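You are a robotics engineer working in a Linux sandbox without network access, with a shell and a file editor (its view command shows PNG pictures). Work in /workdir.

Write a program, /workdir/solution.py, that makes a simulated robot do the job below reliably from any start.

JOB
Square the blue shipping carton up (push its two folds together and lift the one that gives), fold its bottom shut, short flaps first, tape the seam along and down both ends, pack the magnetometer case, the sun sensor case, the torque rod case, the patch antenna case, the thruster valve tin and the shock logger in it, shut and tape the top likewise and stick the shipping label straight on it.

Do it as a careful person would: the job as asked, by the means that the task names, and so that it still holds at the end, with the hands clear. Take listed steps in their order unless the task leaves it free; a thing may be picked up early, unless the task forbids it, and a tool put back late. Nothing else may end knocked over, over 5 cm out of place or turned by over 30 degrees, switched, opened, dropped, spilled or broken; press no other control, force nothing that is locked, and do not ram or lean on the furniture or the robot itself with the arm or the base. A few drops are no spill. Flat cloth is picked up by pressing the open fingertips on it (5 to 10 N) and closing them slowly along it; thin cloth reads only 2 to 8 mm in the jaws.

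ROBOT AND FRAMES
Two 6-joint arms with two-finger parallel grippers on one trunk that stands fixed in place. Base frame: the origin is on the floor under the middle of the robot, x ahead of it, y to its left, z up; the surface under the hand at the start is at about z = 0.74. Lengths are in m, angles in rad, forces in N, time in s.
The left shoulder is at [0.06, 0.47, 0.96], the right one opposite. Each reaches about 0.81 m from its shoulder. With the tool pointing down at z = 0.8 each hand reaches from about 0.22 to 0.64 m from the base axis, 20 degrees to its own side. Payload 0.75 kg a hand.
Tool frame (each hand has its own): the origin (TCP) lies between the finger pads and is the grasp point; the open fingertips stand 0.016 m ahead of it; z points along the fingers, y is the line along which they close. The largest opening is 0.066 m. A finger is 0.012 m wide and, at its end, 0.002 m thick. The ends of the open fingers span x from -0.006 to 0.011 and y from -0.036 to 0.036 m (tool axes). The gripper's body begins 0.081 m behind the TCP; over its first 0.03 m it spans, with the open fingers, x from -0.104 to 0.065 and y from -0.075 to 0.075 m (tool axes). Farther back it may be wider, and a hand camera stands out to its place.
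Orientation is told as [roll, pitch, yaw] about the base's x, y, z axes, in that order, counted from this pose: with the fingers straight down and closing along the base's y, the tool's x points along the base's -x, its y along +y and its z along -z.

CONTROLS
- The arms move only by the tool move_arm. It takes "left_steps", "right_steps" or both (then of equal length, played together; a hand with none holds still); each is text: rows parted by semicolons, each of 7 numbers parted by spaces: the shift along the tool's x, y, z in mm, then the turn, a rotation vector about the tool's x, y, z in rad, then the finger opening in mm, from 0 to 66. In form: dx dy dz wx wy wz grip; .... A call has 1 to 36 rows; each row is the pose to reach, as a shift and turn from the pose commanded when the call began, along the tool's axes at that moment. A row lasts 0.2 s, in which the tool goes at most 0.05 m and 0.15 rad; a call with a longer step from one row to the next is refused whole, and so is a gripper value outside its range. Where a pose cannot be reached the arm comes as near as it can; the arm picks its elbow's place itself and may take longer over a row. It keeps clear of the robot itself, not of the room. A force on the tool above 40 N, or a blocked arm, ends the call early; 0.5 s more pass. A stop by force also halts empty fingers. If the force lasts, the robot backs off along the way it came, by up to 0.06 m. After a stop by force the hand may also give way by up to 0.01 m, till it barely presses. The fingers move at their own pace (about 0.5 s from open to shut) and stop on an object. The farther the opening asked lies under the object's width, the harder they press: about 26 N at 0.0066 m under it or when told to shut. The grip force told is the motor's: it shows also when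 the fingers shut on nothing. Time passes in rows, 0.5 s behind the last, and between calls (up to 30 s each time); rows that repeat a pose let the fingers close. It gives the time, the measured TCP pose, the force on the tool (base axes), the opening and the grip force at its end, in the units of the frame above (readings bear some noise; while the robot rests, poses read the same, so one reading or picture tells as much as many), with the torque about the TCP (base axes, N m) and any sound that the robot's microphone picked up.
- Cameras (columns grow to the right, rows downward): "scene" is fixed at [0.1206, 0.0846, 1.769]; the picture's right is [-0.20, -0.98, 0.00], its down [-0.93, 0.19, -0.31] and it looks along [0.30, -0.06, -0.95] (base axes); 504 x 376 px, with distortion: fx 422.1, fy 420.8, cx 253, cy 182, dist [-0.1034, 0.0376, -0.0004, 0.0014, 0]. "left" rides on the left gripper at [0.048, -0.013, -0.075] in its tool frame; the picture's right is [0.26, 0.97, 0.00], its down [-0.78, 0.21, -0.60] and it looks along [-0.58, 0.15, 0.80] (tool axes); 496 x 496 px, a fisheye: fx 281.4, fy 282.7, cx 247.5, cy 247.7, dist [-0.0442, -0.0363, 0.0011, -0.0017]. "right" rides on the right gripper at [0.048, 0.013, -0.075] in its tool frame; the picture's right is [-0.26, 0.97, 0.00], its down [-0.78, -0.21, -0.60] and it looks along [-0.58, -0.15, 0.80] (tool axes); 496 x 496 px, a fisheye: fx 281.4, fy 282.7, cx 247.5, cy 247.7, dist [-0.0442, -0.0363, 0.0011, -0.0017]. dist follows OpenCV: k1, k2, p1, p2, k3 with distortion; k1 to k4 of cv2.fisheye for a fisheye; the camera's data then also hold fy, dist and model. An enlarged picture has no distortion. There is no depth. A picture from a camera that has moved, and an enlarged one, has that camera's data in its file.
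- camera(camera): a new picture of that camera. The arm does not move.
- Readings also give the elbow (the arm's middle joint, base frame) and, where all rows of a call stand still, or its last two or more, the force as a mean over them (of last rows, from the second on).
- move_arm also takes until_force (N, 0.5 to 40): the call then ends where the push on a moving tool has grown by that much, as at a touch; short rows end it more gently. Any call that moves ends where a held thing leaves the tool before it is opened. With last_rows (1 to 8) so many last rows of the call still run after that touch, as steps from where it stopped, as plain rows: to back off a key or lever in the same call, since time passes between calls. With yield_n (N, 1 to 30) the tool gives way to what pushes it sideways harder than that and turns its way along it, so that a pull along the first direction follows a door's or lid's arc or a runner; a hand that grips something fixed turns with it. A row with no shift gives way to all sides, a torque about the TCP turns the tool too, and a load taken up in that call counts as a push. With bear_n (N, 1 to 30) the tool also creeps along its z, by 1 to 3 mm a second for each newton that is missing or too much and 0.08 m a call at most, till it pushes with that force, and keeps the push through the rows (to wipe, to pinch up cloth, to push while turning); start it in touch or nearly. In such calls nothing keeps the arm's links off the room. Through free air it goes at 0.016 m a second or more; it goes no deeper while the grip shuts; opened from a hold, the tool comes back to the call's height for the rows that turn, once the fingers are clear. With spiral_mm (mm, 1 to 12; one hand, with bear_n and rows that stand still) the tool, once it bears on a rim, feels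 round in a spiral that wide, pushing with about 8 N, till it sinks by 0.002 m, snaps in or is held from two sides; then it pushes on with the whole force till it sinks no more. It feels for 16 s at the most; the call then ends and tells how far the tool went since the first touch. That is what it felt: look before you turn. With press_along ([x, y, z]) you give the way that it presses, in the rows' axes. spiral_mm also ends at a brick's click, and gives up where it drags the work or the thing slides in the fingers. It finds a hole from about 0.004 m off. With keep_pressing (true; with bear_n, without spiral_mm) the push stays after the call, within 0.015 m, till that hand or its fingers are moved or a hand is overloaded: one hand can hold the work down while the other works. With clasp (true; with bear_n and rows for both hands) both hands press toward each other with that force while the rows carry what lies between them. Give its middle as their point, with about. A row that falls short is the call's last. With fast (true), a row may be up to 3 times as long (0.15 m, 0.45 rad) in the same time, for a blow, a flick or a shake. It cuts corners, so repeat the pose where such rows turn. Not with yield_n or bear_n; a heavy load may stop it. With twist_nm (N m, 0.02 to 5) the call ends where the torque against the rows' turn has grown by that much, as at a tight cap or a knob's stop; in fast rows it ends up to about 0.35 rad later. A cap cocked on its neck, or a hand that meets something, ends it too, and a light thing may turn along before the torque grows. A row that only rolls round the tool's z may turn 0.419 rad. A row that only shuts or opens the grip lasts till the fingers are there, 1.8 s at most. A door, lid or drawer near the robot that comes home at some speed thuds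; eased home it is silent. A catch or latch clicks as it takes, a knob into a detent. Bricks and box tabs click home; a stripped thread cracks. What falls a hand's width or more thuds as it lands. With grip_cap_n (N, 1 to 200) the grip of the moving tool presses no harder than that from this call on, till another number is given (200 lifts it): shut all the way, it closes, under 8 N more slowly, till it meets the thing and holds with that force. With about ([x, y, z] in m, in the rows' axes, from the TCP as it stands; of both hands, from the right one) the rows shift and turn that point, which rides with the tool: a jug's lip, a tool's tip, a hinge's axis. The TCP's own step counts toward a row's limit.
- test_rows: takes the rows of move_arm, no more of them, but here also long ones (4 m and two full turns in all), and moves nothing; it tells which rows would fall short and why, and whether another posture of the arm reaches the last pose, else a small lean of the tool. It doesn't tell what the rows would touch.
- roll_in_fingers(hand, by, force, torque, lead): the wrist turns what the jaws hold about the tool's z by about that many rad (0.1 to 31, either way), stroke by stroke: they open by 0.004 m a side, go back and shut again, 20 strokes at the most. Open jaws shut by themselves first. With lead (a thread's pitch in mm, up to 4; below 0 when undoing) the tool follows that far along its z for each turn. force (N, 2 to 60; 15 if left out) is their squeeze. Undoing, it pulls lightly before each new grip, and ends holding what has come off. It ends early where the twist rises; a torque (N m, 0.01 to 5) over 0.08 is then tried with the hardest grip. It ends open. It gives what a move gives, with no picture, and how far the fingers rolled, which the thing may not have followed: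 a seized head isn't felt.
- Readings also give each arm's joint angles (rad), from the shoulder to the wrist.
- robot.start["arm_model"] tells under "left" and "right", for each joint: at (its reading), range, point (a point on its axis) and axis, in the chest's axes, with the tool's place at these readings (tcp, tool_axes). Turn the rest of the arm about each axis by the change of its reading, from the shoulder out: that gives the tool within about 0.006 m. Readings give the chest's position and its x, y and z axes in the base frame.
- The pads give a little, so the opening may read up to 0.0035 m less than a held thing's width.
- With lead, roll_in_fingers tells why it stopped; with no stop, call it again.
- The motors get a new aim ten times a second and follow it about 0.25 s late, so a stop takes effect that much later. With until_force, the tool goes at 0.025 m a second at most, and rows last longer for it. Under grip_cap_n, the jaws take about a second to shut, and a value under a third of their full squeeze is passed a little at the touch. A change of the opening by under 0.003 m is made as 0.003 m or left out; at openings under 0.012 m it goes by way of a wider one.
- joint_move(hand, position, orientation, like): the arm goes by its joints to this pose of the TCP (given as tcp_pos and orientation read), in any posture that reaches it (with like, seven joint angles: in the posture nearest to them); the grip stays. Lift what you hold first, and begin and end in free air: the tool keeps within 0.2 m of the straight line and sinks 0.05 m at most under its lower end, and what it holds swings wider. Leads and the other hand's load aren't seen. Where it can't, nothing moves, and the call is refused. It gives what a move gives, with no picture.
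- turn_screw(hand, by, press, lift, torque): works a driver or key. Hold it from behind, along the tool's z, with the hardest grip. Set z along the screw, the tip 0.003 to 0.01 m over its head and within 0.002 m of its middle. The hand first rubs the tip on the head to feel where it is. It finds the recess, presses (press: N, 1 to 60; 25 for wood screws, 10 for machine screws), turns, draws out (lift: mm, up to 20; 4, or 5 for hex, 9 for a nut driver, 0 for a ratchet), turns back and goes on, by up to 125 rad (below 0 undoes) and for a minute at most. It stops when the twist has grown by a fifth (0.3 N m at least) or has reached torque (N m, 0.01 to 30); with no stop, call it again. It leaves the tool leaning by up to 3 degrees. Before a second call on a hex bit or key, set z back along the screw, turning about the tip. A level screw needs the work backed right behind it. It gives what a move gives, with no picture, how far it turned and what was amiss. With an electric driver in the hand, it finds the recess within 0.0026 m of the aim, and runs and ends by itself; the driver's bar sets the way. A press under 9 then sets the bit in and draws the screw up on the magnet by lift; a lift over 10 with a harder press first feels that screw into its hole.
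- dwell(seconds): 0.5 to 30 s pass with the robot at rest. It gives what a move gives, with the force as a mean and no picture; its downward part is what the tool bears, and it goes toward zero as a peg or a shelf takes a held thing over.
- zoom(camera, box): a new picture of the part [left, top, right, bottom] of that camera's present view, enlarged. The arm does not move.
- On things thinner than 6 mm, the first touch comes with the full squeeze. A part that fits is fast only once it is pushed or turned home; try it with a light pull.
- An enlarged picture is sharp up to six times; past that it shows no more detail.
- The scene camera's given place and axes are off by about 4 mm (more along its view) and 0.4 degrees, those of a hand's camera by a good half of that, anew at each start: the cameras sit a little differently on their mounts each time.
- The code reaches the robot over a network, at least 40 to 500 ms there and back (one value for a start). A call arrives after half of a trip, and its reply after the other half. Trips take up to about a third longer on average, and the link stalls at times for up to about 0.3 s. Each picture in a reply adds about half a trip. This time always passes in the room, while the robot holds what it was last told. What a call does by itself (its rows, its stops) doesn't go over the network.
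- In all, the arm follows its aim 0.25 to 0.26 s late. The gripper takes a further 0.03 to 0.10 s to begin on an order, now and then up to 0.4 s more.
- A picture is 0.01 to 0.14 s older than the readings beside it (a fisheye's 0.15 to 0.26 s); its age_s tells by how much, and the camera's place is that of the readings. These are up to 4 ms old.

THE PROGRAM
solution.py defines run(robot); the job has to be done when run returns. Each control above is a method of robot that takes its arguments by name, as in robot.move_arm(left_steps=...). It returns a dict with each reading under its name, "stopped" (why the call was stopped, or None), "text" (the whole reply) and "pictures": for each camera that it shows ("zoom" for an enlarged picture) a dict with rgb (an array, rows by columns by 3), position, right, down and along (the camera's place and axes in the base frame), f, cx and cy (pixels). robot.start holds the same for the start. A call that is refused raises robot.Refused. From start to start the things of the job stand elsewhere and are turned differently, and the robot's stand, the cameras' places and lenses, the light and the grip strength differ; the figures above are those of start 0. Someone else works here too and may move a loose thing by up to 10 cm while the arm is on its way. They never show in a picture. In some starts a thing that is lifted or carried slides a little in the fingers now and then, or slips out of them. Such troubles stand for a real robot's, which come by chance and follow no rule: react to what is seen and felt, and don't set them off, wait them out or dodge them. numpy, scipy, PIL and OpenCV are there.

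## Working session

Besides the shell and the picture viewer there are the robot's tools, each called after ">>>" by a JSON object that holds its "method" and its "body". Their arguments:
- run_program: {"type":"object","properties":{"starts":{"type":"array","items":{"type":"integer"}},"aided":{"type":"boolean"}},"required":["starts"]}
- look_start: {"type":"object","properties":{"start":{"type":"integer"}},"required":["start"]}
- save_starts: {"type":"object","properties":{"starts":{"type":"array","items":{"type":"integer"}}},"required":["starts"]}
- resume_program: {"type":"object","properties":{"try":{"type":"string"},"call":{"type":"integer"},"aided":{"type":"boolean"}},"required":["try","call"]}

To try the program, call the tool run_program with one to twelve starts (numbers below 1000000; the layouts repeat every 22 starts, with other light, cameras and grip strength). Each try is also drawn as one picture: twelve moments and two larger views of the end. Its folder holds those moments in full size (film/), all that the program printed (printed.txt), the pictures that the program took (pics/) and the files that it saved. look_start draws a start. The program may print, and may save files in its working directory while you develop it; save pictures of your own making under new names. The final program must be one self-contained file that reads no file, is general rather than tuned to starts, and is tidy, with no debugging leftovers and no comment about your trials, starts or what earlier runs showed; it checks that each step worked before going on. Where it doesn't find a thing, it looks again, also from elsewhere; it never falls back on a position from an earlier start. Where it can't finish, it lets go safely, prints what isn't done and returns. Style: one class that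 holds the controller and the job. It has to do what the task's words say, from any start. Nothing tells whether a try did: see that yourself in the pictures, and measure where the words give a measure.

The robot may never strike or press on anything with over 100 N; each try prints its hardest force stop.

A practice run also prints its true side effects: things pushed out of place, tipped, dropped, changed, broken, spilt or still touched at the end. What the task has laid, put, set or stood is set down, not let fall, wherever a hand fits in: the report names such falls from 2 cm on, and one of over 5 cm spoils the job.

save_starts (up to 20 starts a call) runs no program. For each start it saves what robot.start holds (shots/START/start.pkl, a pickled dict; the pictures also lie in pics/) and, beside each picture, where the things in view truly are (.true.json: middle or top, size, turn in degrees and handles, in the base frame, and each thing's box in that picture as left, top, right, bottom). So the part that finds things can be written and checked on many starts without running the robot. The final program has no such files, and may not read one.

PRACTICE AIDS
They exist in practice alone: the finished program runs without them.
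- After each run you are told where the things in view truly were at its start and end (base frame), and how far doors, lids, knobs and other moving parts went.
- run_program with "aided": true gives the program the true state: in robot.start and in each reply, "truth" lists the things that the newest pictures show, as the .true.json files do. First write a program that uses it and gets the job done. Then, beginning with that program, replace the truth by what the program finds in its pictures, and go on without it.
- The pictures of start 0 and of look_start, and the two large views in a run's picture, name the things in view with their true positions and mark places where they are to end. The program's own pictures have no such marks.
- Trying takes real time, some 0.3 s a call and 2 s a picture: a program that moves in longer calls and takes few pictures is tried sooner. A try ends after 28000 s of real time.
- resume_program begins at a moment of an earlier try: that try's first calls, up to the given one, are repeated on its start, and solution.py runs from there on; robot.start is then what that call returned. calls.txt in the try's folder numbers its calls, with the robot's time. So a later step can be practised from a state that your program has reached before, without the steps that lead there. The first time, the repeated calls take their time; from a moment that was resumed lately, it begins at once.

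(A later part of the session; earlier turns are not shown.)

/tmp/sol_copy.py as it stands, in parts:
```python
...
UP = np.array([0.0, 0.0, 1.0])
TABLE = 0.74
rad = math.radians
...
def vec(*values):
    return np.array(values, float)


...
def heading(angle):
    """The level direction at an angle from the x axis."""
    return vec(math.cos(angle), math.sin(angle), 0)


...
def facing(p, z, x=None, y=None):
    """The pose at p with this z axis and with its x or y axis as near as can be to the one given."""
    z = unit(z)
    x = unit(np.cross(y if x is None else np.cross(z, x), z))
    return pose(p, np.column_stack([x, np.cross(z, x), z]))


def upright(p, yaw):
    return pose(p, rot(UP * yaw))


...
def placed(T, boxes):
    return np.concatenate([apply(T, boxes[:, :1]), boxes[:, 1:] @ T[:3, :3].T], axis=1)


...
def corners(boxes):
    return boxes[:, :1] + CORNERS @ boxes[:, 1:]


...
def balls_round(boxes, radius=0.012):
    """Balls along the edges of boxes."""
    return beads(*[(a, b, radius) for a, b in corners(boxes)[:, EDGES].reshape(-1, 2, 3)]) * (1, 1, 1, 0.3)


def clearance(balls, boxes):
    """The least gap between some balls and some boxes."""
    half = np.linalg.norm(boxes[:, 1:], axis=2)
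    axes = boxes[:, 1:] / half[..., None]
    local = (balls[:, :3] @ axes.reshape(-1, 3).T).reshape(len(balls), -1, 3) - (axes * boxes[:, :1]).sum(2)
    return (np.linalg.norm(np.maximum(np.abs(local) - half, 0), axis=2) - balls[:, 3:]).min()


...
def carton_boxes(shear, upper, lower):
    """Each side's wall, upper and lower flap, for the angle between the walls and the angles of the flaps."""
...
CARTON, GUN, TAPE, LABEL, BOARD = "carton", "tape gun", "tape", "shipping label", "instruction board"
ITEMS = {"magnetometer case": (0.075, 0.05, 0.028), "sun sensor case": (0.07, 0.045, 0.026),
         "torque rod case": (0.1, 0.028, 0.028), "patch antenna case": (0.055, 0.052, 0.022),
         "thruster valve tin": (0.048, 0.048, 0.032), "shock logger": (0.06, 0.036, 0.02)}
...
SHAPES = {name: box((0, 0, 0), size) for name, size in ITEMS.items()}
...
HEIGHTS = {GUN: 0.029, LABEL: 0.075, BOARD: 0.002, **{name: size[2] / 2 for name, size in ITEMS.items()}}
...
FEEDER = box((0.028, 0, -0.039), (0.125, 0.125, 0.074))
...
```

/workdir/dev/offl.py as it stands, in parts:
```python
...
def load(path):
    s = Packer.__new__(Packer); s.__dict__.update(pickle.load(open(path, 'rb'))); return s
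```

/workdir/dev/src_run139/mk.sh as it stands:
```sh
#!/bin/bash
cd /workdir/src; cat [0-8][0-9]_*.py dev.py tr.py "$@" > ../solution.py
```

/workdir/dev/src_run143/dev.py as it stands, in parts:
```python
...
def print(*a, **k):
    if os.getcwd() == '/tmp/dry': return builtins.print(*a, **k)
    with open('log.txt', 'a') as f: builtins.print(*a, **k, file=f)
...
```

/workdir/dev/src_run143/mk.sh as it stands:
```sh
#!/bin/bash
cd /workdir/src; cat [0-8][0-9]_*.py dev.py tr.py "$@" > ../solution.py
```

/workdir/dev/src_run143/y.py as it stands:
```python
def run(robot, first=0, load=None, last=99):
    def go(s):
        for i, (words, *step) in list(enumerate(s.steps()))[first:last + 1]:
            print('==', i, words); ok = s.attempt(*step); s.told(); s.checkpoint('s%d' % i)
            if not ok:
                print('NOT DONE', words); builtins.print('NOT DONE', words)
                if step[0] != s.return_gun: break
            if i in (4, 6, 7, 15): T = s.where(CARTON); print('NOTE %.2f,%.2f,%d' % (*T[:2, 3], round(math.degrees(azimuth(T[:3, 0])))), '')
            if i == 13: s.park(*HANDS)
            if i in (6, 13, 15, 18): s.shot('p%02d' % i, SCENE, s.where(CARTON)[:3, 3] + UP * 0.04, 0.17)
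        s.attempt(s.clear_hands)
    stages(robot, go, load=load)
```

>>> {"method": "resume_program", "body": {"try": "144_start161", "call": 89}}

```text
start 161: the program ran to its end; ended at 629 s after 165 calls; force stops 0; side effects: none; picture: runs/146_start161/film.png
truly, at the start (base frame, m): blue shipping carton middle [0.379, 0.074, 0.742], turned -55.0 degrees; magnetometer case middle [0.307, 0.267, 0.754], turned -166.0 degrees; blue shipping carton inside top [0.342, 0.048, 0.828], turned -55.0 degrees; sun sensor case middle [0.552, 0.356, 0.753], turned 92.0 degrees; torque rod case middle [0.553, 0.222, 0.754], turned 79.0 degrees; patch antenna case middle [0.644, 0.179, 0.751], turned -129.0 degrees; thruster valve tin middle [0.355, 0.476, 0.756], turned 112.0 degrees; shock logger middle [0.287, 0.362, 0.75], turned 60.0 degrees; shipping label middle [0.67, -0.312, 0.815], turned -101.0 degrees; blue shipping carton left bottom flap middle [0.285, 0.051, 0.749], turned to 0.0 degrees (shut 90.0, open 0.0); blue shipping carton front bottom flap middle [0.301, 0.02, 0.742], turned to 0.0 degrees (shut 90.0, open 0.0); blue shipping carton left wall middle [0.359, 0.103, 0.749], turned to 2.0 degrees (shut 90.0, open 0.0); blue shipping carton back bottom flap middle [0.398, -0.119, 0.752], turned to 0.0 degrees (shut 90.0, open 0.0); blue shipping carton back wall middle [0.475, -0.066, 0.752], turned to 178.0 degrees (shut 90.0, open 0.0); blue shipping carton left top flap middle [0.433, 0.154, 0.749], turned to 0.0 degrees (shut 90.0, open 0.0); blue shipping carton front top flap middle [0.456, 0.127, 0.742], turned to 0.0 degrees (shut 90.0, open 0.0)
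truly, at the end (base frame, m): blue shipping carton middle [0.278, -0.155, 0.876], turned -33.0 degrees; magnetometer case middle [0.307, 0.267, 0.754], turned -166.0 degrees; blue shipping carton inside top [0.326, -0.082, 0.921], turned -33.0 degrees; sun sensor case middle [0.552, 0.356, 0.753], turned 92.0 degrees; torque rod case middle [0.553, 0.222, 0.754], turned 79.0 degrees; patch antenna case middle [0.644, 0.179, 0.751], turned -129.0 degrees; thruster valve tin middle [0.355, 0.476, 0.756], turned 112.0 degrees; shock logger middle [0.287, 0.362, 0.75], turned 60.0 degrees; shipping label middle [0.67, -0.312, 0.815], turned -101.0 degrees
truly, parts that move: blue shipping carton left bottom flap turns from 90 (shut) to 0 (open) degrees: 0 at the start, 0 to 150.5 on the way, 91.4 at the end; blue shipping carton front bottom flap turns from 90 (shut) to 0 (open) degrees: 0 at the start, -0.4 to 90.3 on the way, 90.2 at the end; blue shipping carton left wall turns from 90 (shut) to 0 (open) degrees: 2 at the start, 2 to 135 on the way, 92.1 at the end; blue shipping carton back bottom flap turns from 90 (shut) to 0 (open) degrees: 0 at the start, -0.3 to 90.3 on the way, 90.3 at the end; blue shipping carton back wall turns from 90 (shut) to 0 (open) degrees: 178 at the start, 45 to 178 on the way, 87.9 at the end; blue shipping carton left top flap turns from 90 (shut) to 0 (open) degrees: 0 at the start, 0 to 0 on the way, 0 at the end; blue shipping carton front top flap turns from 90 (shut) to 0 (open) degrees: 0 at the start, 0 to 2.5 on the way, 0.1 at the end; blue shipping carton back top flap turns from 90 (shut) to 0 (open) degrees: 0 at the start, -1 to 1.8 on the way, 1.8 at the end
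```

```bash
cd /workdir/src; cat dry.py dry_more.py dryall.sh; nproc; free -g | head -2
```

```text
#!/usr/bin/env python3
# dry run of solution.py on an ideal robot that always sees what it expects: checks reach, clearance and row sizes
import sys, pickle, json, os, numpy as np
st=int(sys.argv[1]); os.environ['DRY']=f'start{st}'; exec(open(os.environ.get('SOL','/workdir/solution.py')).read())
S0=pickle.load(open(f'/workdir/shots/{st}/start.pkl','rb')); TR={t['name']:t for t in json.load(open(f'/workdir/shots/{st}/pics/000_scene.true.json'))['things']}
class R:
    class Refused(Exception): pass
    def __init__(s): s.start=dict(S0); s.t=0
    def rep(s):
        r={k:v for k,v in s.start.items() if k!='pictures'}; r.update(stopped=None,time=s.t,text=''); p=s.p
        for h in HANDS:
            if h not in p.joints: continue
            T=backed(forward(h,p.joints[h]),TIP); r[h+'_tcp_pos']=list(T[:3,3]); r[h+'_orientation']=list(Rotation.from_matrix(T[:3,:3]@FINGERS_DOWN).as_euler('xyz')); r[h+'_joint angles']=list(np.insert(p.joints[h]*JOINT_SIGN[h],2,0)); r[h+'_finger_gap']=p.grip[h]
        return r
    def move_arm(s,**k): s.t+=0.2*max(len(v.split(';')) for n,v in k.items() if 'steps' in n)+0.7; return s.rep()
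    def joint_move(s,**k): return s.rep()
    def dwell(s,seconds): s.t+=seconds; return s.rep()
    def zoom(s,camera,box):
        p=dict(s.start['pictures'][camera])
        if camera in HANDS: T=forward(camera,s.p.joints[camera])@s.p.mounts[camera]; p.update(position=T[:3,3],right=T[:3,0],down=T[:3,1],along=T[:3,2])
        return dict(s.rep(),pictures={'zoom':p})
_init=Dev.__init__
def init(s,robot,*a): robot.p=s; _init(s,robot,*a)
Dev.__init__=init; Dev.fit=lambda s,n,v,r,*a:(1,s.state.copy(),s.doubt.copy()); Dev.told=lambda s,t='':None
_send=Packer.send
def send(s,rows,**o):
    for h in rows:
        d=np.abs(np.diff([s.joints[h]]+[q for q,_ in rows[h]],axis=0)).max()
        if d>0.45: print('JUMP',h,d)
    return _send(s,rows,**o)
Packer.send=send
def survey(s):
    L=pickle.load(open('/workdir/dev/layouts.pkl','rb'))[st]; s.park(RIGHT,LEFT); x,y,a=L[CARTON]; u=-heading(rad(a)); s.forget(FOLDS,[.003]*5,(rad(2),0,0,0,0)); s.expect(CARTON,facing(vec(x,y,TABLE)-u*0.085,np.cross(UP,u),x=u))
    for n in (*ITEMS,GUN,LABEL): x,y,a=L[n]; s.expect(n,upright((x,y,TABLE+HEIGHTS[n]),rad(a+90*(n==LABEL))))
    s.fixtures['feeder']=placed(s.where(LABEL),FEEDER); s.edge=L['edge']; s.expect(BOARD,upright((*L['foot'][:2],TABLE+0.002),L['foot'][2]))
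Dev.survey=survey; Dev.calibrate=lambda s:None
if len(sys.argv)<3: Dev.show=lambda s,t='':None
if os.path.exists('/workdir/src/dry_more.py'): exec(open('/workdir/src/dry_more.py').read())
os.makedirs('/tmp/dry',exist_ok=True); os.chdir('/tmp/dry'); r=R(); run(r); print('dry end',st,r.t)
import textwrap
_SRC=open(os.environ.get('SOL','/workdir/solution.py')).read()
def patch(name,*pairs):
    i=_SRC.index('    def '+name+'('); m=re.search(r'\n(    def |    # ---|\S)',_SRC[i+8:]); src=textwrap.dedent(_SRC[i:i+8+m.start()])
    for a,b in pairs:
        assert a in src,(name,a); src=src.replace(a,b)
    exec(src,globals()); setattr(Packer,name,globals()[name])
patch('lift_fold',(' and span() > LENGTH + WIDTH - 0.015',''),(' and 0.005 < before - span() < 0.028',''))
_roll=Packer.roll
Packer.roll=lambda s,*a,**k:_roll(s,*a,**k) or True
patch('press_roller',('(trails(point + inward * depth) - free > (0.009, 0.0004)).any()','trails(point + inward * depth) is not None and depth > 0.03'))
Packer.looks_like=lambda s,n,p,*a,**k:np.full(len(p),float(n==TAPE))
patch('pick',('abs(self.gap(hand) - width) > 0.006','False'))
Packer.gap=lambda s,h:max(s.reading[h+'_finger_gap'],{GUN:0.0216,LABEL:0,None:0}.get(s.holding[h],min(ITEMS.get(s.holding[h],(0,0))[:2])))
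patch('grasp_handle',('abs(self.gap(RIGHT) - 0.022) > 0.004','False'))

Packer.line_up=lambda s:None
Packer.upper_side=Dev.upper_side=lambda s,T: round(T[2,2])
#!/bin/bash
# dryall.sh [starts]: last lines of dry runs
for s in ${@:-0 1 2 3 4 5 6 7 8 9 10 11 12 13 14 15 16 17 18 19 20 21}; do echo $s; done | OMP_NUM_THREADS=1 OPENBLAS_NUM_THREADS=1 xargs -P2 -I{} sh -c '/workdir/src/dry.py {} > /tmp/dry/out{}.txt 2>&1'
for s in ${@:-0 1 2 3 4 5 6 7 8 9 10 11 12 13 14 15 16 17 18 19 20 21}; do echo "$s: $(grep '^==' /tmp/dry/out$s.txt | tail -1) $(grep -h 'Mishap\|Failed\|Error\|JUMP\|^NOTE' /tmp/dry/out$s.txt | head -${N:-3} | tr '\n' ' ') $(tail -1 /tmp/dry/out$s.txt | cut -c1-16)"; done
2
               total        used        free      shared  buff/cache   available
Mem:               3           0           3           0           0           3
```

```bash
cd /workdir; python3 - <<'E'
import pickle, numpy as np
L=pickle.load(open('dev/layouts.pkl','rb'))
print(type(L), len(L))
for k in range(22):
    l=L[k]; print(k, 'edge',round(l['edge'],3),'foot',np.round(l['foot'],2), *[ (n[:3], *np.round(l[n],2).tolist()) for n in ('carton','tape gun','shipping label')])
import itertools
names=[n for n in L[0] if n not in('edge','foot','carton','tape gun','shipping label')]
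P=np.array([[L[k][n] for n in names] for k in range(22)])
C=np.array([L[k]['carton'] for k in range(22)])
print(P[...,:2].min((0,1)),P[...,:2].max((0,1)))
D=P[...,:2]-C[:,None,:2]; print(D.min((0,1)),D.max((0,1)))
print(min(np.linalg.norm(P[k,i,:2]-P[k,j,:2]) for k in range(22) for i,j in itertools.combinations(range(6),2)))
import matplotlib; 
E
```

```text
<class 'dict'> 22
0 edge 0.202 foot [0.66 0.01 0.09] ('car', 0.39, -0.02, -96.0) ('tap', 0.42, -0.41, 26.0) ('shi', 0.66, -0.36, -92.0)
1 edge 0.192 foot [ 0.66 -0.08 -0.03] ('car', 0.4, -0.06, -87.0) ('tap', 0.44, -0.49, 20.0) ('shi', 0.68, -0.47, -72.0)
2 edge 0.244 foot [ 0.66 -0.02  0.01] ('car', 0.42, 0.07, -103.0) ('tap', 0.44, -0.34, 5.0) ('shi', 0.7, -0.34, -66.0)
3 edge 0.304 foot [ 0.76 -0.05 -0.  ] ('car', 0.41, -0.06, -90.0) ('tap', 0.5, -0.41, 4.0) ('shi', 0.74, -0.4, -90.0)
4 edge 0.252 foot [0.71 0.05 0.06] ('car', 0.36, 0.01, -77.0) ('tap', 0.48, -0.36, -8.0) ('shi', 0.73, -0.36, -74.0)
5 edge 0.254 foot [0.73 0.04 0.02] ('car', 0.36, 0.02, -89.0) ('tap', 0.47, -0.43, -14.0) ('shi', 0.73, -0.32, -91.0)
6 edge 0.248 foot [0.69 0.08 0.01] ('car', 0.42, 0.06, -85.0) ('tap', 0.46, -0.39, 20.0) ('shi', 0.76, -0.32, -128.0)
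7 edge 0.244 foot [0.71 0.02 0.05] ('car', 0.38, 0.07, -55.0) ('tap', 0.44, -0.35, 26.0) ('shi', 0.67, -0.31, -101.0)
8 edge 0.196 foot [0.63 0.01 0.01] ('car', 0.4, -0.04, -89.0) ('tap', 0.4, -0.46, 22.0) ('shi', 0.68, -0.42, -109.0)
9 edge 0.246 foot [ 0.72 -0.11  0.  ] ('car', 0.35, -0.08, -73.0) ('tap', 0.44, -0.47, 12.0) ('shi', 0.69, -0.4, -109.0)
10 edge 0.25 foot [ 0.73 -0.08  0.  ] ('car', 0.36, -0.07, -84.0) ('tap', 0.45, -0.49, 12.0) ('shi', 0.68, -0.49, -106.0)
11 edge 0.182 foot [ 0.72  0.02 -0.  ] ('car', 0.36, 0.02, -90.0) ('tap', 0.49, -0.34, 0.0) ('shi', 0.75, -0.35, -60.0)
12 edge 0.25 foot [0.72 0.   0.01] ('car', 0.42, 0.06, -90.0) ('tap', 0.44, -0.37, 2.0) ('shi', 0.68, -0.35, -90.0)
13 edge 0.258 foot [ 0.72 -0.19 -0.01] ('car', 0.42, -0.14, -90.0) ('tap', 0.45, -0.58, 4.0) ('shi', 0.68, -0.55, -90.0)
14 edge 0.248 foot [ 0.71 -0.   -0.01] ('car', 0.35, 0.04, -75.0) ('tap', 0.43, -0.31, -4.0) ('shi', 0.73, -0.35, -64.0)
15 edge 0.246 foot [ 0.71  0.02 -0.05] ('car', 0.4, 0.02, -92.0) ('tap', 0.43, -0.39, -2.0) ('shi', 0.67, -0.36, -60.0)
16 edge 0.26 foot [ 0.7  -0.15  0.11] ('car', 0.42, -0.1, -82.0) ('tap', 0.44, -0.59, 6.0) ('shi', 0.65, -0.51, -89.0)
17 edge 0.258 foot [ 0.69 -0.01 -0.02] ('car', 0.5, -0.07, -78.0) ('tap', 0.45, -0.49, 33.0) ('shi', 0.68, -0.44, -72.0)
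18 edge 0.248 foot [ 0.7  -0.09  0.1 ] ('car', 0.39, -0.01, -91.0) ('tap', 0.5, -0.43, 20.0) ('shi', 0.77, -0.4, -67.0)
19 edge 0.25 foot [ 0.71 -0.   -0.  ] ('car', 0.42, 0.06, -90.0) ('tap', 0.44, -0.38, 2.0) ('shi', 0.68, -0.35, -90.0)
20 edge 0.2 foot [ 0.65  0.04 -0.03] ('car', 0.29, 0.02, -76.0) ('tap', 0.46, -0.39, 15.02) ('shi', 0.68, -0.36, -88.0)
21 edge 0.238 foot [ 0.69 -0.01  0.01] ('car', 0.45, -0.07, -106.0) ('tap', 0.42, -0.5, -7.74) ('shi', 0.78, -0.41, -110.0)
[ 0.282 -0.176] [0.677 0.509]
[-0.198 -0.04 ] [0.302 0.465]
0.07542545989253227Traceback (most recent call last):
  File "<stdin>", line 13, in <module>
ModuleNotFoundError: No module named 'matplotlib'
```

```bash
cd /workdir/src; python3 - <<'E'
s=open('dry.py').read()
s=s.replace("L=pickle.load(open('/workdir/dev/layouts.pkl','rb'))[st];","L=layout();")
s=s.replace("def survey(s):",'''def layout():
    A=pickle.load(open('/workdir/dev/layouts.pkl','rb'))
    if not os.environ.get('LAY'): return A[st]
    g=np.random.default_rng(int(os.environ['LAY']))
    while 1:
        a,b,c=g.integers(22,size=3); L=dict(A[a]); dy=A[a]['foot'][1]-A[b]['foot'][1]; dx=A[a]['edge']-A[b]['edge']
        L[CARTON]=np.add(A[b][CARTON],(dx*g.random(),dy,0))+g.normal(0,(0.012,0.015,5)); L[GUN]=np.add(A[a][GUN],g.normal(0,(0.012,0.015,8))); L[LABEL]=np.add(A[a][LABEL],g.normal(0,(0.01,0.01,10)))
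        x,y,t=L[CARTON]; u=-heading(rad(t)); B=[placed(facing(vec(x,y,TABLE)-u*0.085,np.cross(UP,u),x=u),carton_boxes(rad(2),np.zeros(4),0))]
        if corners(B[0])[...,0].min()<L['edge']-0.06: continue
        B+=[placed(upright((*L['foot'][:2],TABLE+0.002),L['foot'][2]),SHAPES[BOARD]),placed(upright((*L[GUN][:2],TABLE+0.029),rad(L[GUN][2])),SHAPES[GUN]),placed(upright((*L[LABEL][:2],TABLE+0.075),rad(L[LABEL][2]+90)),FEEDER)]
        if min(clearance(balls_round(B[i]),B[j]) for i,j in((0,1),(0,2),(2,3),(0,3)))<0.008: continue
        for n in g.permutation(list(ITEMS)):
            n=str(n)
            for _ in range(200):
                c=g.integers(22); m=list(ITEMS)[g.integers(6)]; p=np.add(A[c][m],(0,A[a]['foot'][1]-A[c]['foot'][1],0))+g.normal(0,(0.008,0.008,90))
                b=placed(upright((*p[:2],TABLE+HEIGHTS[n]),rad(p[2])),SHAPES[n])
                if L['edge']+0.035<p[0]<0.68 and -0.18<p[1]<0.51 and clearance(balls_round(b),np.vstack(B))>0.018: L[n]=p; B.append(b); break
            else: break
        else: print('LAYOUT',{k[:4]:np.round(v,3).tolist() for k,v in L.items()}); return L
def survey(s):''')
open('dry.py','w').write(s)
E
cat > drylay.sh <<'E'
#!/bin/bash
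# drylay.sh seeds...: dry runs on made-up layouts
for s in "$@"; do echo $s; done | OMP_NUM_THREADS=1 OPENBLAS_NUM_THREADS=1 xargs -P${P:-1} -I{} sh -c 'LAY={} /workdir/src/dry.py $(({} % 22)) > /tmp/dry/lay{}.txt 2>&1'
E
cat > laysum.sh <<'E'
#!/bin/bash
n=0; for f in $(ls /tmp/dry/lay*.txt | sort -V); do tail -1 $f | grep -q "dry end" || continue; n=$((n+1)); m=$(grep -h '^==\|Mishap\|Failed\|Error\|JUMP\|NOT DONE' $f | awk '/^==/{s=$2; next} {k=s": "$0; if(!(k in c)) o[++i]=k; c[k]++} END{for(j=1;j<=i;j++) printf "%s x%d; ", o[j], c[o[j]]}' | cut -c1-${W:-260}); [ -n "$m" ] && echo "$(basename $f .txt) $m"; done; echo "$n done"
E
chmod +x drylay.sh laysum.sh; ./mk.sh y.py; cp ../solution.py /tmp/sol_copy.py; time SOL=/tmp/sol_copy.py P=2 ./drylay.sh 1 2 3 4; ./laysum.sh; grep LAYOUT /tmp/dry/lay1.txt
```

```text
4 done
LAYOUT {'cart': [0.353, -0.062, -87.768], 'magn': [0.29, 0.278, -181.13], 'sun ': [0.62, 0.199, -203.321], 'torq': [0.483, 0.291, 194.849], 'patc': [0.643, -0.107, -84.806], 'thru': [0.318, 0.183, -26.804], 'shoc': [0.553, 0.052, -228.011], 'ship': [0.684, -0.489, -100.533], 'tape': [0.446, -0.482, 14.917], 'edge': 0.25, 'foot': [0.729, -0.081, 0.001]}
real	1m13.022s
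user	2m22.468s
sys	0m0.901s
```

```bash
cd /workdir/src; (SOL=/tmp/sol_copy.py P=1 nice -n 10 ./drylay.sh $(seq 5 120) > /dev/null 2>&1 &)
```

```text
(no output)
```

>>> {"method": "run_program", "body": {"starts": [167,168,169,170,171,172,173,174,175,176,183,205]}}

```text
start 167: the program ran to its end; ended at 1706 s after 697 calls; force stops 2, the hardest at 40 N; side effects: none; picture: runs/147_start167/film.png
truly, at the start (base frame, m): blue shipping carton middle [0.42, -0.145, 0.742], turned -90.0 degrees; magnetometer case middle [0.44, 0.094, 0.754], turned -1.0 degrees; blue shipping carton inside top [0.375, -0.145, 0.828], turned -90.0 degrees; sun sensor case middle [0.282, 0.02, 0.753], turned 94.0 degrees; torque rod case middle [0.677, -0.176, 0.754], turned 80.0 degrees; patch antenna case middle [0.598, -0.082, 0.751], turned 155.0 degrees; thruster valve tin middle [0.552, 0.23, 0.756], turned 157.0 degrees; shock logger middle [0.469, 0.225, 0.75], turned 51.0 degrees; shipping label middle [0.685, -0.55, 0.815], turned -90.0 degrees; blue shipping carton back wall middle [0.42, -0.315, 0.752], turned to 178.0 degrees (shut 90.0, open 0.0); blue shipping carton back bottom flap middle [0.326, -0.315, 0.752], turned to 0.0 degrees (shut 90.0, open 0.0); blue shipping carton back top flap middle [0.514, -0.315, 0.752], turned to 0.0 degrees (shut 90.0, open 0.0); blue shipping carton front bottom flap middle [0.326, -0.145, 0.742], turned to 0.0 degrees (shut 90.0, open 0.0); blue shipping carton left wall middle [0.42, -0.11, 0.749], turned to 2.0 degrees (shut 90.0, open 0.0); blue shipping carton left bottom flap middle [0.33, -0.11, 0.749], turned to 0.0 degrees (shut 90.0, open 0.0); blue shipping carton front top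 flap middle [0.514, -0.145, 0.742], turned to 0.0 degrees (shut 90.0, open 0.0)
truly, at the end (base frame, m): blue shipping carton middle [0.393, -0.031, 0.792], turned -33.0 degrees; magnetometer case middle [0.427, -0.113, 0.761], turned -37.0 degrees; blue shipping carton inside top [0.346, -0.104, 0.748], turned -33.0 degrees; sun sensor case middle [0.362, -0.067, 0.758], turned -33.0 degrees; torque rod case middle [0.382, -0.168, 0.761], turned 151.0 degrees; patch antenna case middle [0.297, -0.024, 0.758], turned -124.0 degrees; thruster valve tin middle [0.315, -0.133, 0.759], turned -7.0 degrees; shock logger middle [0.259, -0.09, 0.757], turned -34.0 degrees; shipping label middle [0.323, -0.138, 0.845], turned 57.0 degrees; red tape gun middle [0.431, -0.57, 0.769], turned 5.0 degrees
truly, parts that move: blue shipping carton back wall turns from 90 (shut) to 0 (open) degrees: 178 at the start, 45 to 178 on the way, 89.3 at the end; blue shipping carton back bottom flap turns from 90 (shut) to 0 (open) degrees: 0 at the start, -0.1 to 90.3 on the way, 90 at the end; blue shipping carton back top flap turns from 90 (shut) to 0 (open) degrees: 0 at the start, -1.7 to 90.3 on the way, 89.9 at the end; blue shipping carton front bottom flap turns from 90 (shut) to 0 (open) degrees: 0 at the start, -0.1 to 90.3 on the way, 90 at the end; blue shipping carton left wall turns from 90 (shut) to 0 (open) degrees: 2 at the start, 2 to 92.1 on the way, 90.7 at the end; blue shipping carton left bottom flap turns from 90 (shut) to 0 (open) degrees: 0 at the start, 0 to 149.7 on the way, 89.7 at the end; blue shipping carton front top flap turns from 90 (shut) to 0 (open) degrees: 0 at the start, -0.4 to 90.3 on the way, 90.2 at the end; blue shipping carton left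 top flap turns from 90 (shut) to 0 (open) degrees: 0 at the start, 0 to 143.6 on the way, 89.9 at the end

start 168: the program ran to its end; ended at 1613 s after 580 calls; force stops 0; side effects: none; picture: runs/147_start168/film.png
truly, at the start (base frame, m): blue shipping carton middle [0.348, 0.043, 0.742], turned -75.0 degrees; magnetometer case middle [0.558, 0.056, 0.754], turned -70.0 degrees; blue shipping carton inside top [0.305, 0.032, 0.828], turned -75.0 degrees; sun sensor case middle [0.383, 0.255, 0.753], turned -149.0 degrees; torque rod case middle [0.477, 0.344, 0.754], turned 107.0 degrees; patch antenna case middle [0.612, 0.172, 0.751], turned -87.0 degrees; thruster valve tin middle [0.632, 0.355, 0.756], turned 150.0 degrees; shock logger middle [0.367, 0.363, 0.75], turned -15.0 degrees; shipping label middle [0.734, -0.352, 0.815], turned -64.0 degrees; blue shipping carton back bottom flap middle [0.301, -0.145, 0.752], turned to 0.0 degrees (shut 90.0, open 0.0); blue shipping carton front bottom flap middle [0.257, 0.019, 0.742], turned to 0.0 degrees (shut 90.0, open 0.0); blue shipping carton back wall middle [0.391, -0.121, 0.752], turned to 178.0 degrees (shut 90.0, open 0.0); blue shipping carton left bottom flap middle [0.252, 0.054, 0.749], turned to 0.0 degrees (shut 90.0, open 0.0); blue shipping carton left top flap middle [0.426, 0.1, 0.749], turned to 0.0 degrees (shut 90.0, open 0.0); blue shipping carton left wall middle [0.339, 0.077, 0.749], turned to 2.0 degrees (shut 90.0, open 0.0); blue shipping carton back top flap middle [0.482, -0.097, 0.752], turned to 0.0 degrees (shut 90.0, open 0.0)
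truly, at the end (base frame, m): blue shipping carton middle [0.395, -0.029, 0.792], turned -33.0 degrees; magnetometer case middle [0.428, -0.108, 0.761], turned -32.0 degrees; sun sensor case middle [0.363, -0.062, 0.758], turned 146.0 degrees; torque rod case middle [0.381, -0.161, 0.761], turned 149.0 degrees; patch antenna case middle [0.299, -0.024, 0.758], turned 60.0 degrees; thruster valve tin middle [0.314, -0.118, 0.761], turned 23.0 degrees; shock logger middle [0.259, -0.08, 0.757], turned -39.0 degrees; shipping label middle [0.322, -0.133, 0.845], turned 57.0 degrees
truly, parts that move: blue shipping carton back bottom flap turns from 90 (shut) to 0 (open) degrees: 0 at the start, 0 to 90.4 on the way, 90 at the end; blue shipping carton front bottom flap turns from 90 (shut) to 0 (open) degrees: 0 at the start, 0 to 90.3 on the way, 90 at the end; blue shipping carton back wall turns from 90 (shut) to 0 (open) degrees: 178 at the start, 45 to 178 on the way, 89.1 at the end; blue shipping carton left bottom flap turns from 90 (shut) to 0 (open) degrees: 0 at the start, -0.2 to 150.6 on the way, 89.7 at the end; blue shipping carton left top flap turns from 90 (shut) to 0 (open) degrees: 0 at the start, 0 to 143.6 on the way, 89.9 at the end; blue shipping carton left wall turns from 90 (shut) to 0 (open) degrees: 2 at the start, 2 to 95.8 on the way, 90.9 at the end; blue shipping carton back top flap turns from 90 (shut) to 0 (open) degrees: 0 at the start, -2.6 to 90.3 on the way, 89.9 at the end; blue shipping carton front top flap turns from 90 (shut) to 0 (open) degrees: 0 at the start, -0.4 to 90.3 on the way, 90.2 at the end

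start 169: the program ran to its end; ended at 1454 s after 577 calls; force stops 0; side effects: none; picture: runs/147_start169/film.png
truly, at the start (base frame, m): blue shipping carton middle [0.405, 0.02, 0.742], turned -92.0 degrees; magnetometer case middle [0.405, 0.212, 0.754], turned -92.0 degrees; blue shipping carton inside top [0.36, 0.021, 0.828], turned -92.0 degrees; sun sensor case middle [0.32, 0.284, 0.753], turned -23.0 degrees; torque rod case middle [0.588, 0.131, 0.754], turned -102.0 degrees; patch antenna case middle [0.434, 0.302, 0.751], turned -161.0 degrees; thruster valve tin middle [0.581, 0.307, 0.756], turned -88.0 degrees; shock logger middle [0.387, 0.394, 0.75], turned 103.0 degrees; shipping label middle [0.674, -0.364, 0.815], turned -60.0 degrees; blue shipping carton left bottom flap middle [0.316, 0.057, 0.749], turned to 0.0 degrees (shut 90.0, open 0.0); blue shipping carton left wall middle [0.406, 0.055, 0.749], turned to 2.0 degrees (shut 90.0, open 0.0); blue shipping carton front bottom flap middle [0.311, 0.022, 0.742], turned to 0.0 degrees (shut 90.0, open 0.0); blue shipping carton back bottom flap middle [0.306, -0.147, 0.752], turned to 0.0 degrees (shut 90.0, open 0.0); blue shipping carton left top flap middle [0.496, 0.052, 0.749], turned to 0.0 degrees (shut 90.0, open 0.0); blue shipping carton back wall middle [0.4, -0.15, 0.752], turned to 178.0 degrees (shut 90.0, open 0.0); blue shipping carton front top flap middle [0.499, 0.017, 0.742], turned to 0.0 degrees (shut 90.0, open 0.0)
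truly, at the end (base frame, m): blue shipping carton middle [0.395, -0.031, 0.792], turned -31.0 degrees; magnetometer case middle [0.433, -0.108, 0.761], turned -35.0 degrees; blue shipping carton inside top [0.35, -0.105, 0.748], turned -31.0 degrees; sun sensor case middle [0.363, -0.061, 0.759], turned -32.0 degrees; torque rod case middle [0.386, -0.161, 0.761], turned -28.0 degrees; patch antenna case middle [0.296, -0.022, 0.758], turned 153.0 degrees; thruster valve tin middle [0.321, -0.123, 0.761], turned -26.0 degrees; shock logger middle [0.267, -0.084, 0.757], turned -29.0 degrees; shipping label middle [0.323, -0.137, 0.845], turned 60.0 degrees
truly, parts that move: blue shipping carton left bottom flap turns from 90 (shut) to 0 (open) degrees: 0 at the start, 0 to 151.1 on the way, 89.7 at the end; blue shipping carton left wall turns from 90 (shut) to 0 (open) degrees: 2 at the start, 2 to 92.1 on the way, 90.7 at the end; blue shipping carton front bottom flap turns from 90 (shut) to 0 (open) degrees: 0 at the start, -0.1 to 90.3 on the way, 90 at the end; blue shipping carton back bottom flap turns from 90 (shut) to 0 (open) degrees: 0 at the start, 0 to 90.3 on the way, 90 at the end; blue shipping carton left top flap turns from 90 (shut) to 0 (open) degrees: 0 at the start, 0 to 143.7 on the way, 89.9 at the end; blue shipping carton back wall turns from 90 (shut) to 0 (open) degrees: 178 at the start, 45 to 178 on the way, 89.3 at the end; blue shipping carton front top flap turns from 90 (shut) to 0 (open) degrees: 0 at the start, -1.3 to 90.3 on the way, 90.2 at the end; blue shipping carton back top flap turns from 90 (shut) to 0 (open) degrees: 0 at the start, -0.7 to 90.3 on the way, 90 at the end

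start 170: the program ran to its end; ended at 1422 s after 591 calls; force stops 0; side effects: none; picture: runs/147_start170/film.png
truly, at the start (base frame, m): blue shipping carton middle [0.419, -0.099, 0.742], turned -82.0 degrees; magnetometer case middle [0.435, 0.313, 0.754], turned -99.0 degrees; blue shipping carton inside top [0.375, -0.105, 0.828], turned -82.0 degrees; sun sensor case middle [0.38, 0.136, 0.753], turned -87.0 degrees; torque rod case middle [0.483, 0.124, 0.754], turned 68.0 degrees; patch antenna case middle [0.617, -0.072, 0.751], turned 44.0 degrees; thruster valve tin middle [0.297, 0.206, 0.756], turned -136.0 degrees; shock logger middle [0.641, 0.111, 0.75], turned 110.0 degrees; shipping label middle [0.647, -0.507, 0.815], turned -89.0 degrees; blue shipping carton front bottom flap middle [0.326, -0.111, 0.742], turned to 0.0 degrees (shut 90.0, open 0.0); blue shipping carton left bottom flap middle [0.325, -0.076, 0.749], turned to 0.0 degrees (shut 90.0, open 0.0); blue shipping carton left wall middle [0.414, -0.064, 0.749], turned to 2.0 degrees (shut 90.0, open 0.0); blue shipping carton back bottom flap middle [0.348, -0.28, 0.752], turned to 0.0 degrees (shut 90.0, open 0.0); blue shipping carton left top flap middle [0.503, -0.052, 0.749], turned to 0.0 degrees (shut 90.0, open 0.0); blue shipping carton back wall middle [0.441, -0.267, 0.752], turned to 178.0 degrees (shut 90.0, open 0.0); blue shipping carton front top flap middle [0.512, -0.087, 0.742], turned to 0.0 degrees (shut 90.0, open 0.0)
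truly, at the end (base frame, m): blue shipping carton middle [0.39, -0.026, 0.792], turned -31.0 degrees; magnetometer case middle [0.431, -0.108, 0.761], turned -33.0 degrees; blue shipping carton inside top [0.346, -0.101, 0.748], turned -31.0 degrees; sun sensor case middle [0.361, -0.06, 0.758], turned 149.0 degrees; torque rod case middle [0.384, -0.161, 0.761], turned 155.0 degrees; thruster valve tin middle [0.315, -0.131, 0.759], turned 57.0 degrees; shock logger middle [0.262, -0.088, 0.757], turned -25.0 degrees; shipping label middle [0.326, -0.132, 0.846], turned 60.0 degrees; red tape gun middle [0.419, -0.591, 0.769], turned 7.0 degrees
truly, parts that move: blue shipping carton front bottom flap turns from 90 (shut) to 0 (open) degrees: 0 at the start, -0.4 to 90.3 on the way, 90 at the end; blue shipping carton left bottom flap turns from 90 (shut) to 0 (open) degrees: 0 at the start, 0 to 150.1 on the way, 89.7 at the end; blue shipping carton left wall turns from 90 (shut) to 0 (open) degrees: 2 at the start, 2 to 92.1 on the way, 90.7 at the end; blue shipping carton back bottom flap turns from 90 (shut) to 0 (open) degrees: 0 at the start, -0.4 to 90.3 on the way, 90 at the end; blue shipping carton left top flap turns from 90 (shut) to 0 (open) degrees: 0 at the start, 0 to 143.6 on the way, 89.9 at the end; blue shipping carton back wall turns from 90 (shut) to 0 (open) degrees: 178 at the start, 45 to 178 on the way, 89.3 at the end; blue shipping carton front top flap turns from 90 (shut) to 0 (open) degrees: 0 at the start, 0 to 90.3 on the way, 90.2 at the end; blue shipping carton back top flap turns from 90 (shut) to 0 (open) degrees: 0 at the start, -2.3 to 90.3 on the way, 90 at the end

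start 171: the program ran to its end; ended at 1404 s after 607 calls; force stops 0; side effects: none; picture: runs/147_start171/film.png
truly, at the start (base frame, m): blue shipping carton middle [0.501, -0.066, 0.742], turned -78.0 degrees; magnetometer case middle [0.482, 0.399, 0.754], turned 148.0 degrees; blue shipping carton inside top [0.457, -0.075, 0.828], turned -78.0 degrees; sun sensor case middle [0.303, 0.098, 0.753], turned -88.0 degrees; torque rod case middle [0.502, 0.192, 0.754], turned 58.0 degrees; patch antenna case middle [0.373, 0.236, 0.751], turned 124.0 degrees; thruster valve tin middle [0.568, 0.302, 0.756], turned -62.0 degrees; shock logger middle [0.382, 0.395, 0.75], turned -60.0 degrees; shipping label middle [0.682, -0.435, 0.815], turned -72.0 degrees; blue shipping carton left bottom flap middle [0.406, -0.051, 0.749], turned to 0.0 degrees (shut 90.0, open 0.0); blue shipping carton front bottom flap middle [0.409, -0.086, 0.742], turned to 0.0 degrees (shut 90.0, open 0.0); blue shipping carton left wall middle [0.494, -0.032, 0.749], turned to 2.0 degrees (shut 90.0, open 0.0); blue shipping carton left top flap middle [0.582, -0.013, 0.749], turned to 0.0 degrees (shut 90.0, open 0.0); blue shipping carton back bottom flap middle [0.444, -0.252, 0.752], turned to 0.0 degrees (shut 90.0, open 0.0); blue shipping carton front top flap middle [0.593, -0.047, 0.742], turned to 0.0 degrees (shut 90.0, open 0.0); blue shipping carton back wall middle [0.536, -0.232, 0.752], turned to 178.0 degrees (shut 90.0, open 0.0)
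truly, at the end (base frame, m): blue shipping carton middle [0.392, -0.025, 0.792], turned -31.0 degrees; magnetometer case middle [0.427, -0.107, 0.761], turned 144.0 degrees; blue shipping carton inside top [0.347, -0.1, 0.748], turned -31.0 degrees; sun sensor case middle [0.358, -0.061, 0.758], turned 148.0 degrees; torque rod case middle [0.385, -0.163, 0.761], turned 155.0 degrees; patch antenna case middle [0.304, -0.023, 0.758], turned 61.0 degrees; thruster valve tin middle [0.315, -0.126, 0.761], turned 175.0 degrees; shock logger middle [0.262, -0.085, 0.757], turned 144.0 degrees; shipping label middle [0.318, -0.133, 0.846], turned 59.0 degrees; red tape gun middle [0.445, -0.49, 0.769], turned 35.0 degrees
truly, parts that move: blue shipping carton left bottom flap turns from 90 (shut) to 0 (open) degrees: 0 at the start, 0 to 149.8 on the way, 89.7 at the end; blue shipping carton front bottom flap turns from 90 (shut) to 0 (open) degrees: 0 at the start, 0 to 90.3 on the way, 90 at the end; blue shipping carton left wall turns from 90 (shut) to 0 (open) degrees: 2 at the start, 2 to 92.1 on the way, 90.7 at the end; blue shipping carton left top flap turns from 90 (shut) to 0 (open) degrees: 0 at the start, 0 to 143.6 on the way, 89.9 at the end; blue shipping carton back bottom flap turns from 90 (shut) to 0 (open) degrees: 0 at the start, -0.8 to 90.3 on the way, 90 at the end; blue shipping carton front top flap turns from 90 (shut) to 0 (open) degrees: 0 at the start, 0 to 90.3 on the way, 90.2 at the end; blue shipping carton back wall turns from 90 (shut) to 0 (open) degrees: 178 at the start, 45 to 178 on the way, 89.3 at the end; blue shipping carton back top flap turns from 90 (shut) to 0 (open) degrees: 0 at the start, -1.6 to 90.3 on the way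, 90 at the end

start 172: the program ran to its end; ended at 1739 s after 638 calls; force stops 0; side effects: none; picture: runs/147_start172/film.png
truly, at the start (base frame, m): blue shipping carton middle [0.393, -0.013, 0.742], turned -91.0 degrees; magnetometer case middle [0.471, 0.161, 0.754], turned -173.0 degrees; blue shipping carton inside top [0.349, -0.012, 0.828], turned -91.0 degrees; sun sensor case middle [0.506, 0.271, 0.753], turned 82.0 degrees; torque rod case middle [0.605, 0.142, 0.754], turned 38.0 degrees; patch antenna case middle [0.33, 0.392, 0.751], turned -32.0 degrees; thruster valve tin middle [0.616, 0.33, 0.756], turned -165.0 degrees; shock logger middle [0.383, 0.209, 0.75], turned -49.0 degrees; shipping label middle [0.769, -0.404, 0.815], turned -67.0 degrees; blue shipping carton front bottom flap middle [0.299, -0.011, 0.742], turned to 0.0 degrees (shut 90.0, open 0.0); blue shipping carton left bottom flap middle [0.304, 0.025, 0.749], turned to 0.0 degrees (shut 90.0, open 0.0); blue shipping carton back bottom flap middle [0.295, -0.18, 0.752], turned to 0.0 degrees (shut 90.0, open 0.0); blue shipping carton left wall middle [0.394, 0.022, 0.749], turned to 2.0 degrees (shut 90.0, open 0.0); blue shipping carton back wall middle [0.389, -0.182, 0.752], turned to 178.0 degrees (shut 90.0, open 0.0); blue shipping carton left top flap middle [0.484, 0.02, 0.749], turned to 0.0 degrees (shut 90.0, open 0.0); blue shipping carton front top flap middle [0.487, -0.015, 0.742], turned to 0.0 degrees (shut 90.0, open 0.0)
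truly, at the end (base frame, m): blue shipping carton middle [0.405, -0.028, 0.792], turned -25.0 degrees; magnetometer case middle [0.453, -0.105, 0.761], turned -29.0 degrees; blue shipping carton inside top [0.368, -0.106, 0.748], turned -25.0 degrees; sun sensor case middle [0.378, -0.066, 0.758], turned -26.0 degrees; torque rod case middle [0.404, -0.158, 0.761], turned -19.0 degrees; patch antenna case middle [0.308, -0.033, 0.758], turned -109.0 degrees; thruster valve tin middle [0.334, -0.131, 0.761], turned -105.0 degrees; shock logger middle [0.28, -0.1, 0.757], turned 157.0 degrees; shipping label middle [0.348, -0.142, 0.845], turned 65.0 degrees
truly, parts that move: blue shipping carton front bottom flap turns from 90 (shut) to 0 (open) degrees: 0 at the start, 0 to 90.3 on the way, 90 at the end; blue shipping carton left bottom flap turns from 90 (shut) to 0 (open) degrees: 0 at the start, 0 to 149.4 on the way, 89.7 at the end; blue shipping carton back bottom flap turns from 90 (shut) to 0 (open) degrees: 0 at the start, 0 to 90.3 on the way, 90 at the end; blue shipping carton left wall turns from 90 (shut) to 0 (open) degrees: 2 at the start, 2 to 92.1 on the way, 90.8 at the end; blue shipping carton back wall turns from 90 (shut) to 0 (open) degrees: 178 at the start, 45 to 178 on the way, 89.2 at the end; blue shipping carton left top flap turns from 90 (shut) to 0 (open) degrees: 0 at the start, 0 to 143.6 on the way, 89.8 at the end; blue shipping carton front top flap turns from 90 (shut) to 0 (open) degrees: 0 at the start, 0 to 90.3 on the way, 90.1 at the end; blue shipping carton back top flap turns from 90 (shut) to 0 (open) degrees: 0 at the start, -2 to 90.3 on the way, 90 at the end

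start 173: the program ran to its end; ended at 1620 s after 708 calls; force stops 0; side effects: none; picture: runs/147_start173/film.png
truly, at the start (base frame, m): blue shipping carton middle [0.42, 0.055, 0.742], turned -90.0 degrees; magnetometer case middle [0.599, 0.328, 0.754], turned -18.0 degrees; blue shipping carton inside top [0.375, 0.055, 0.828], turned -90.0 degrees; sun sensor case middle [0.32, 0.26, 0.753], turned -2.0 degrees; torque rod case middle [0.616, 0.216, 0.754], turned -130.0 degrees; patch antenna case middle [0.436, 0.402, 0.751], turned 171.0 degrees; thruster valve tin middle [0.58, 0.42, 0.756], turned 147.0 degrees; shock logger middle [0.416, 0.295, 0.75], turned 76.0 degrees; shipping label middle [0.685, -0.35, 0.815], turned -90.0 degrees; blue shipping carton back bottom flap middle [0.326, -0.115, 0.752], turned to 0.0 degrees (shut 90.0, open 0.0); blue shipping carton back wall middle [0.42, -0.115, 0.752], turned to 178.0 degrees (shut 90.0, open 0.0); blue shipping carton front bottom flap middle [0.326, 0.055, 0.742], turned to 0.0 degrees (shut 90.0, open 0.0); blue shipping carton left bottom flap middle [0.33, 0.09, 0.749], turned to 0.0 degrees (shut 90.0, open 0.0); blue shipping carton back top flap middle [0.514, -0.115, 0.752], turned to 0.0 degrees (shut 90.0, open 0.0); blue shipping carton left wall middle [0.42, 0.09, 0.749], turned to 2.0 degrees (shut 90.0, open 0.0); blue shipping carton front top flap middle [0.514, 0.055, 0.742], turned to 0.0 degrees (shut 90.0, open 0.0)
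truly, at the end (base frame, m): blue shipping carton middle [0.397, -0.029, 0.792], turned -28.0 degrees; magnetometer case middle [0.437, -0.108, 0.761], turned -32.0 degrees; blue shipping carton inside top [0.356, -0.106, 0.748], turned -28.0 degrees; sun sensor case middle [0.367, -0.067, 0.758], turned -29.0 degrees; torque rod case middle [0.397, -0.163, 0.761], turned 160.0 degrees; patch antenna case middle [0.301, -0.035, 0.758], turned 156.0 degrees; thruster valve tin middle [0.327, -0.136, 0.759], turned -149.0 degrees; shock logger middle [0.265, -0.093, 0.757], turned -35.0 degrees; shipping label middle [0.333, -0.14, 0.845], turned 63.0 degrees
truly, parts that move: blue shipping carton back bottom flap turns from 90 (shut) to 0 (open) degrees: 0 at the start, 0 to 90.3 on the way, 90 at the end; blue shipping carton back wall turns from 90 (shut) to 0 (open) degrees: 178 at the start, 45 to 178 on the way, 89.2 at the end; blue shipping carton front bottom flap turns from 90 (shut) to 0 (open) degrees: 0 at the start, -0.5 to 90.3 on the way, 90 at the end; blue shipping carton left bottom flap turns from 90 (shut) to 0 (open) degrees: 0 at the start, 0 to 149.1 on the way, 89.7 at the end; blue shipping carton back top flap turns from 90 (shut) to 0 (open) degrees: 0 at the start, -1.3 to 90.4 on the way, 89.9 at the end; blue shipping carton left wall turns from 90 (shut) to 0 (open) degrees: 2 at the start, 2 to 92.1 on the way, 90.8 at the end; blue shipping carton front top flap turns from 90 (shut) to 0 (open) degrees: 0 at the start, -1.2 to 90.3 on the way, 90.2 at the end; blue shipping carton left top flap turns from 90 (shut) to 0 (open) degrees: 0 at the start, 0 to 143.6 on the way, 89.9 at the end

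start 174: the program ran to its end; ended at 1653 s after 627 calls; force stops 0; side effects: none; picture: runs/147_start174/film.png
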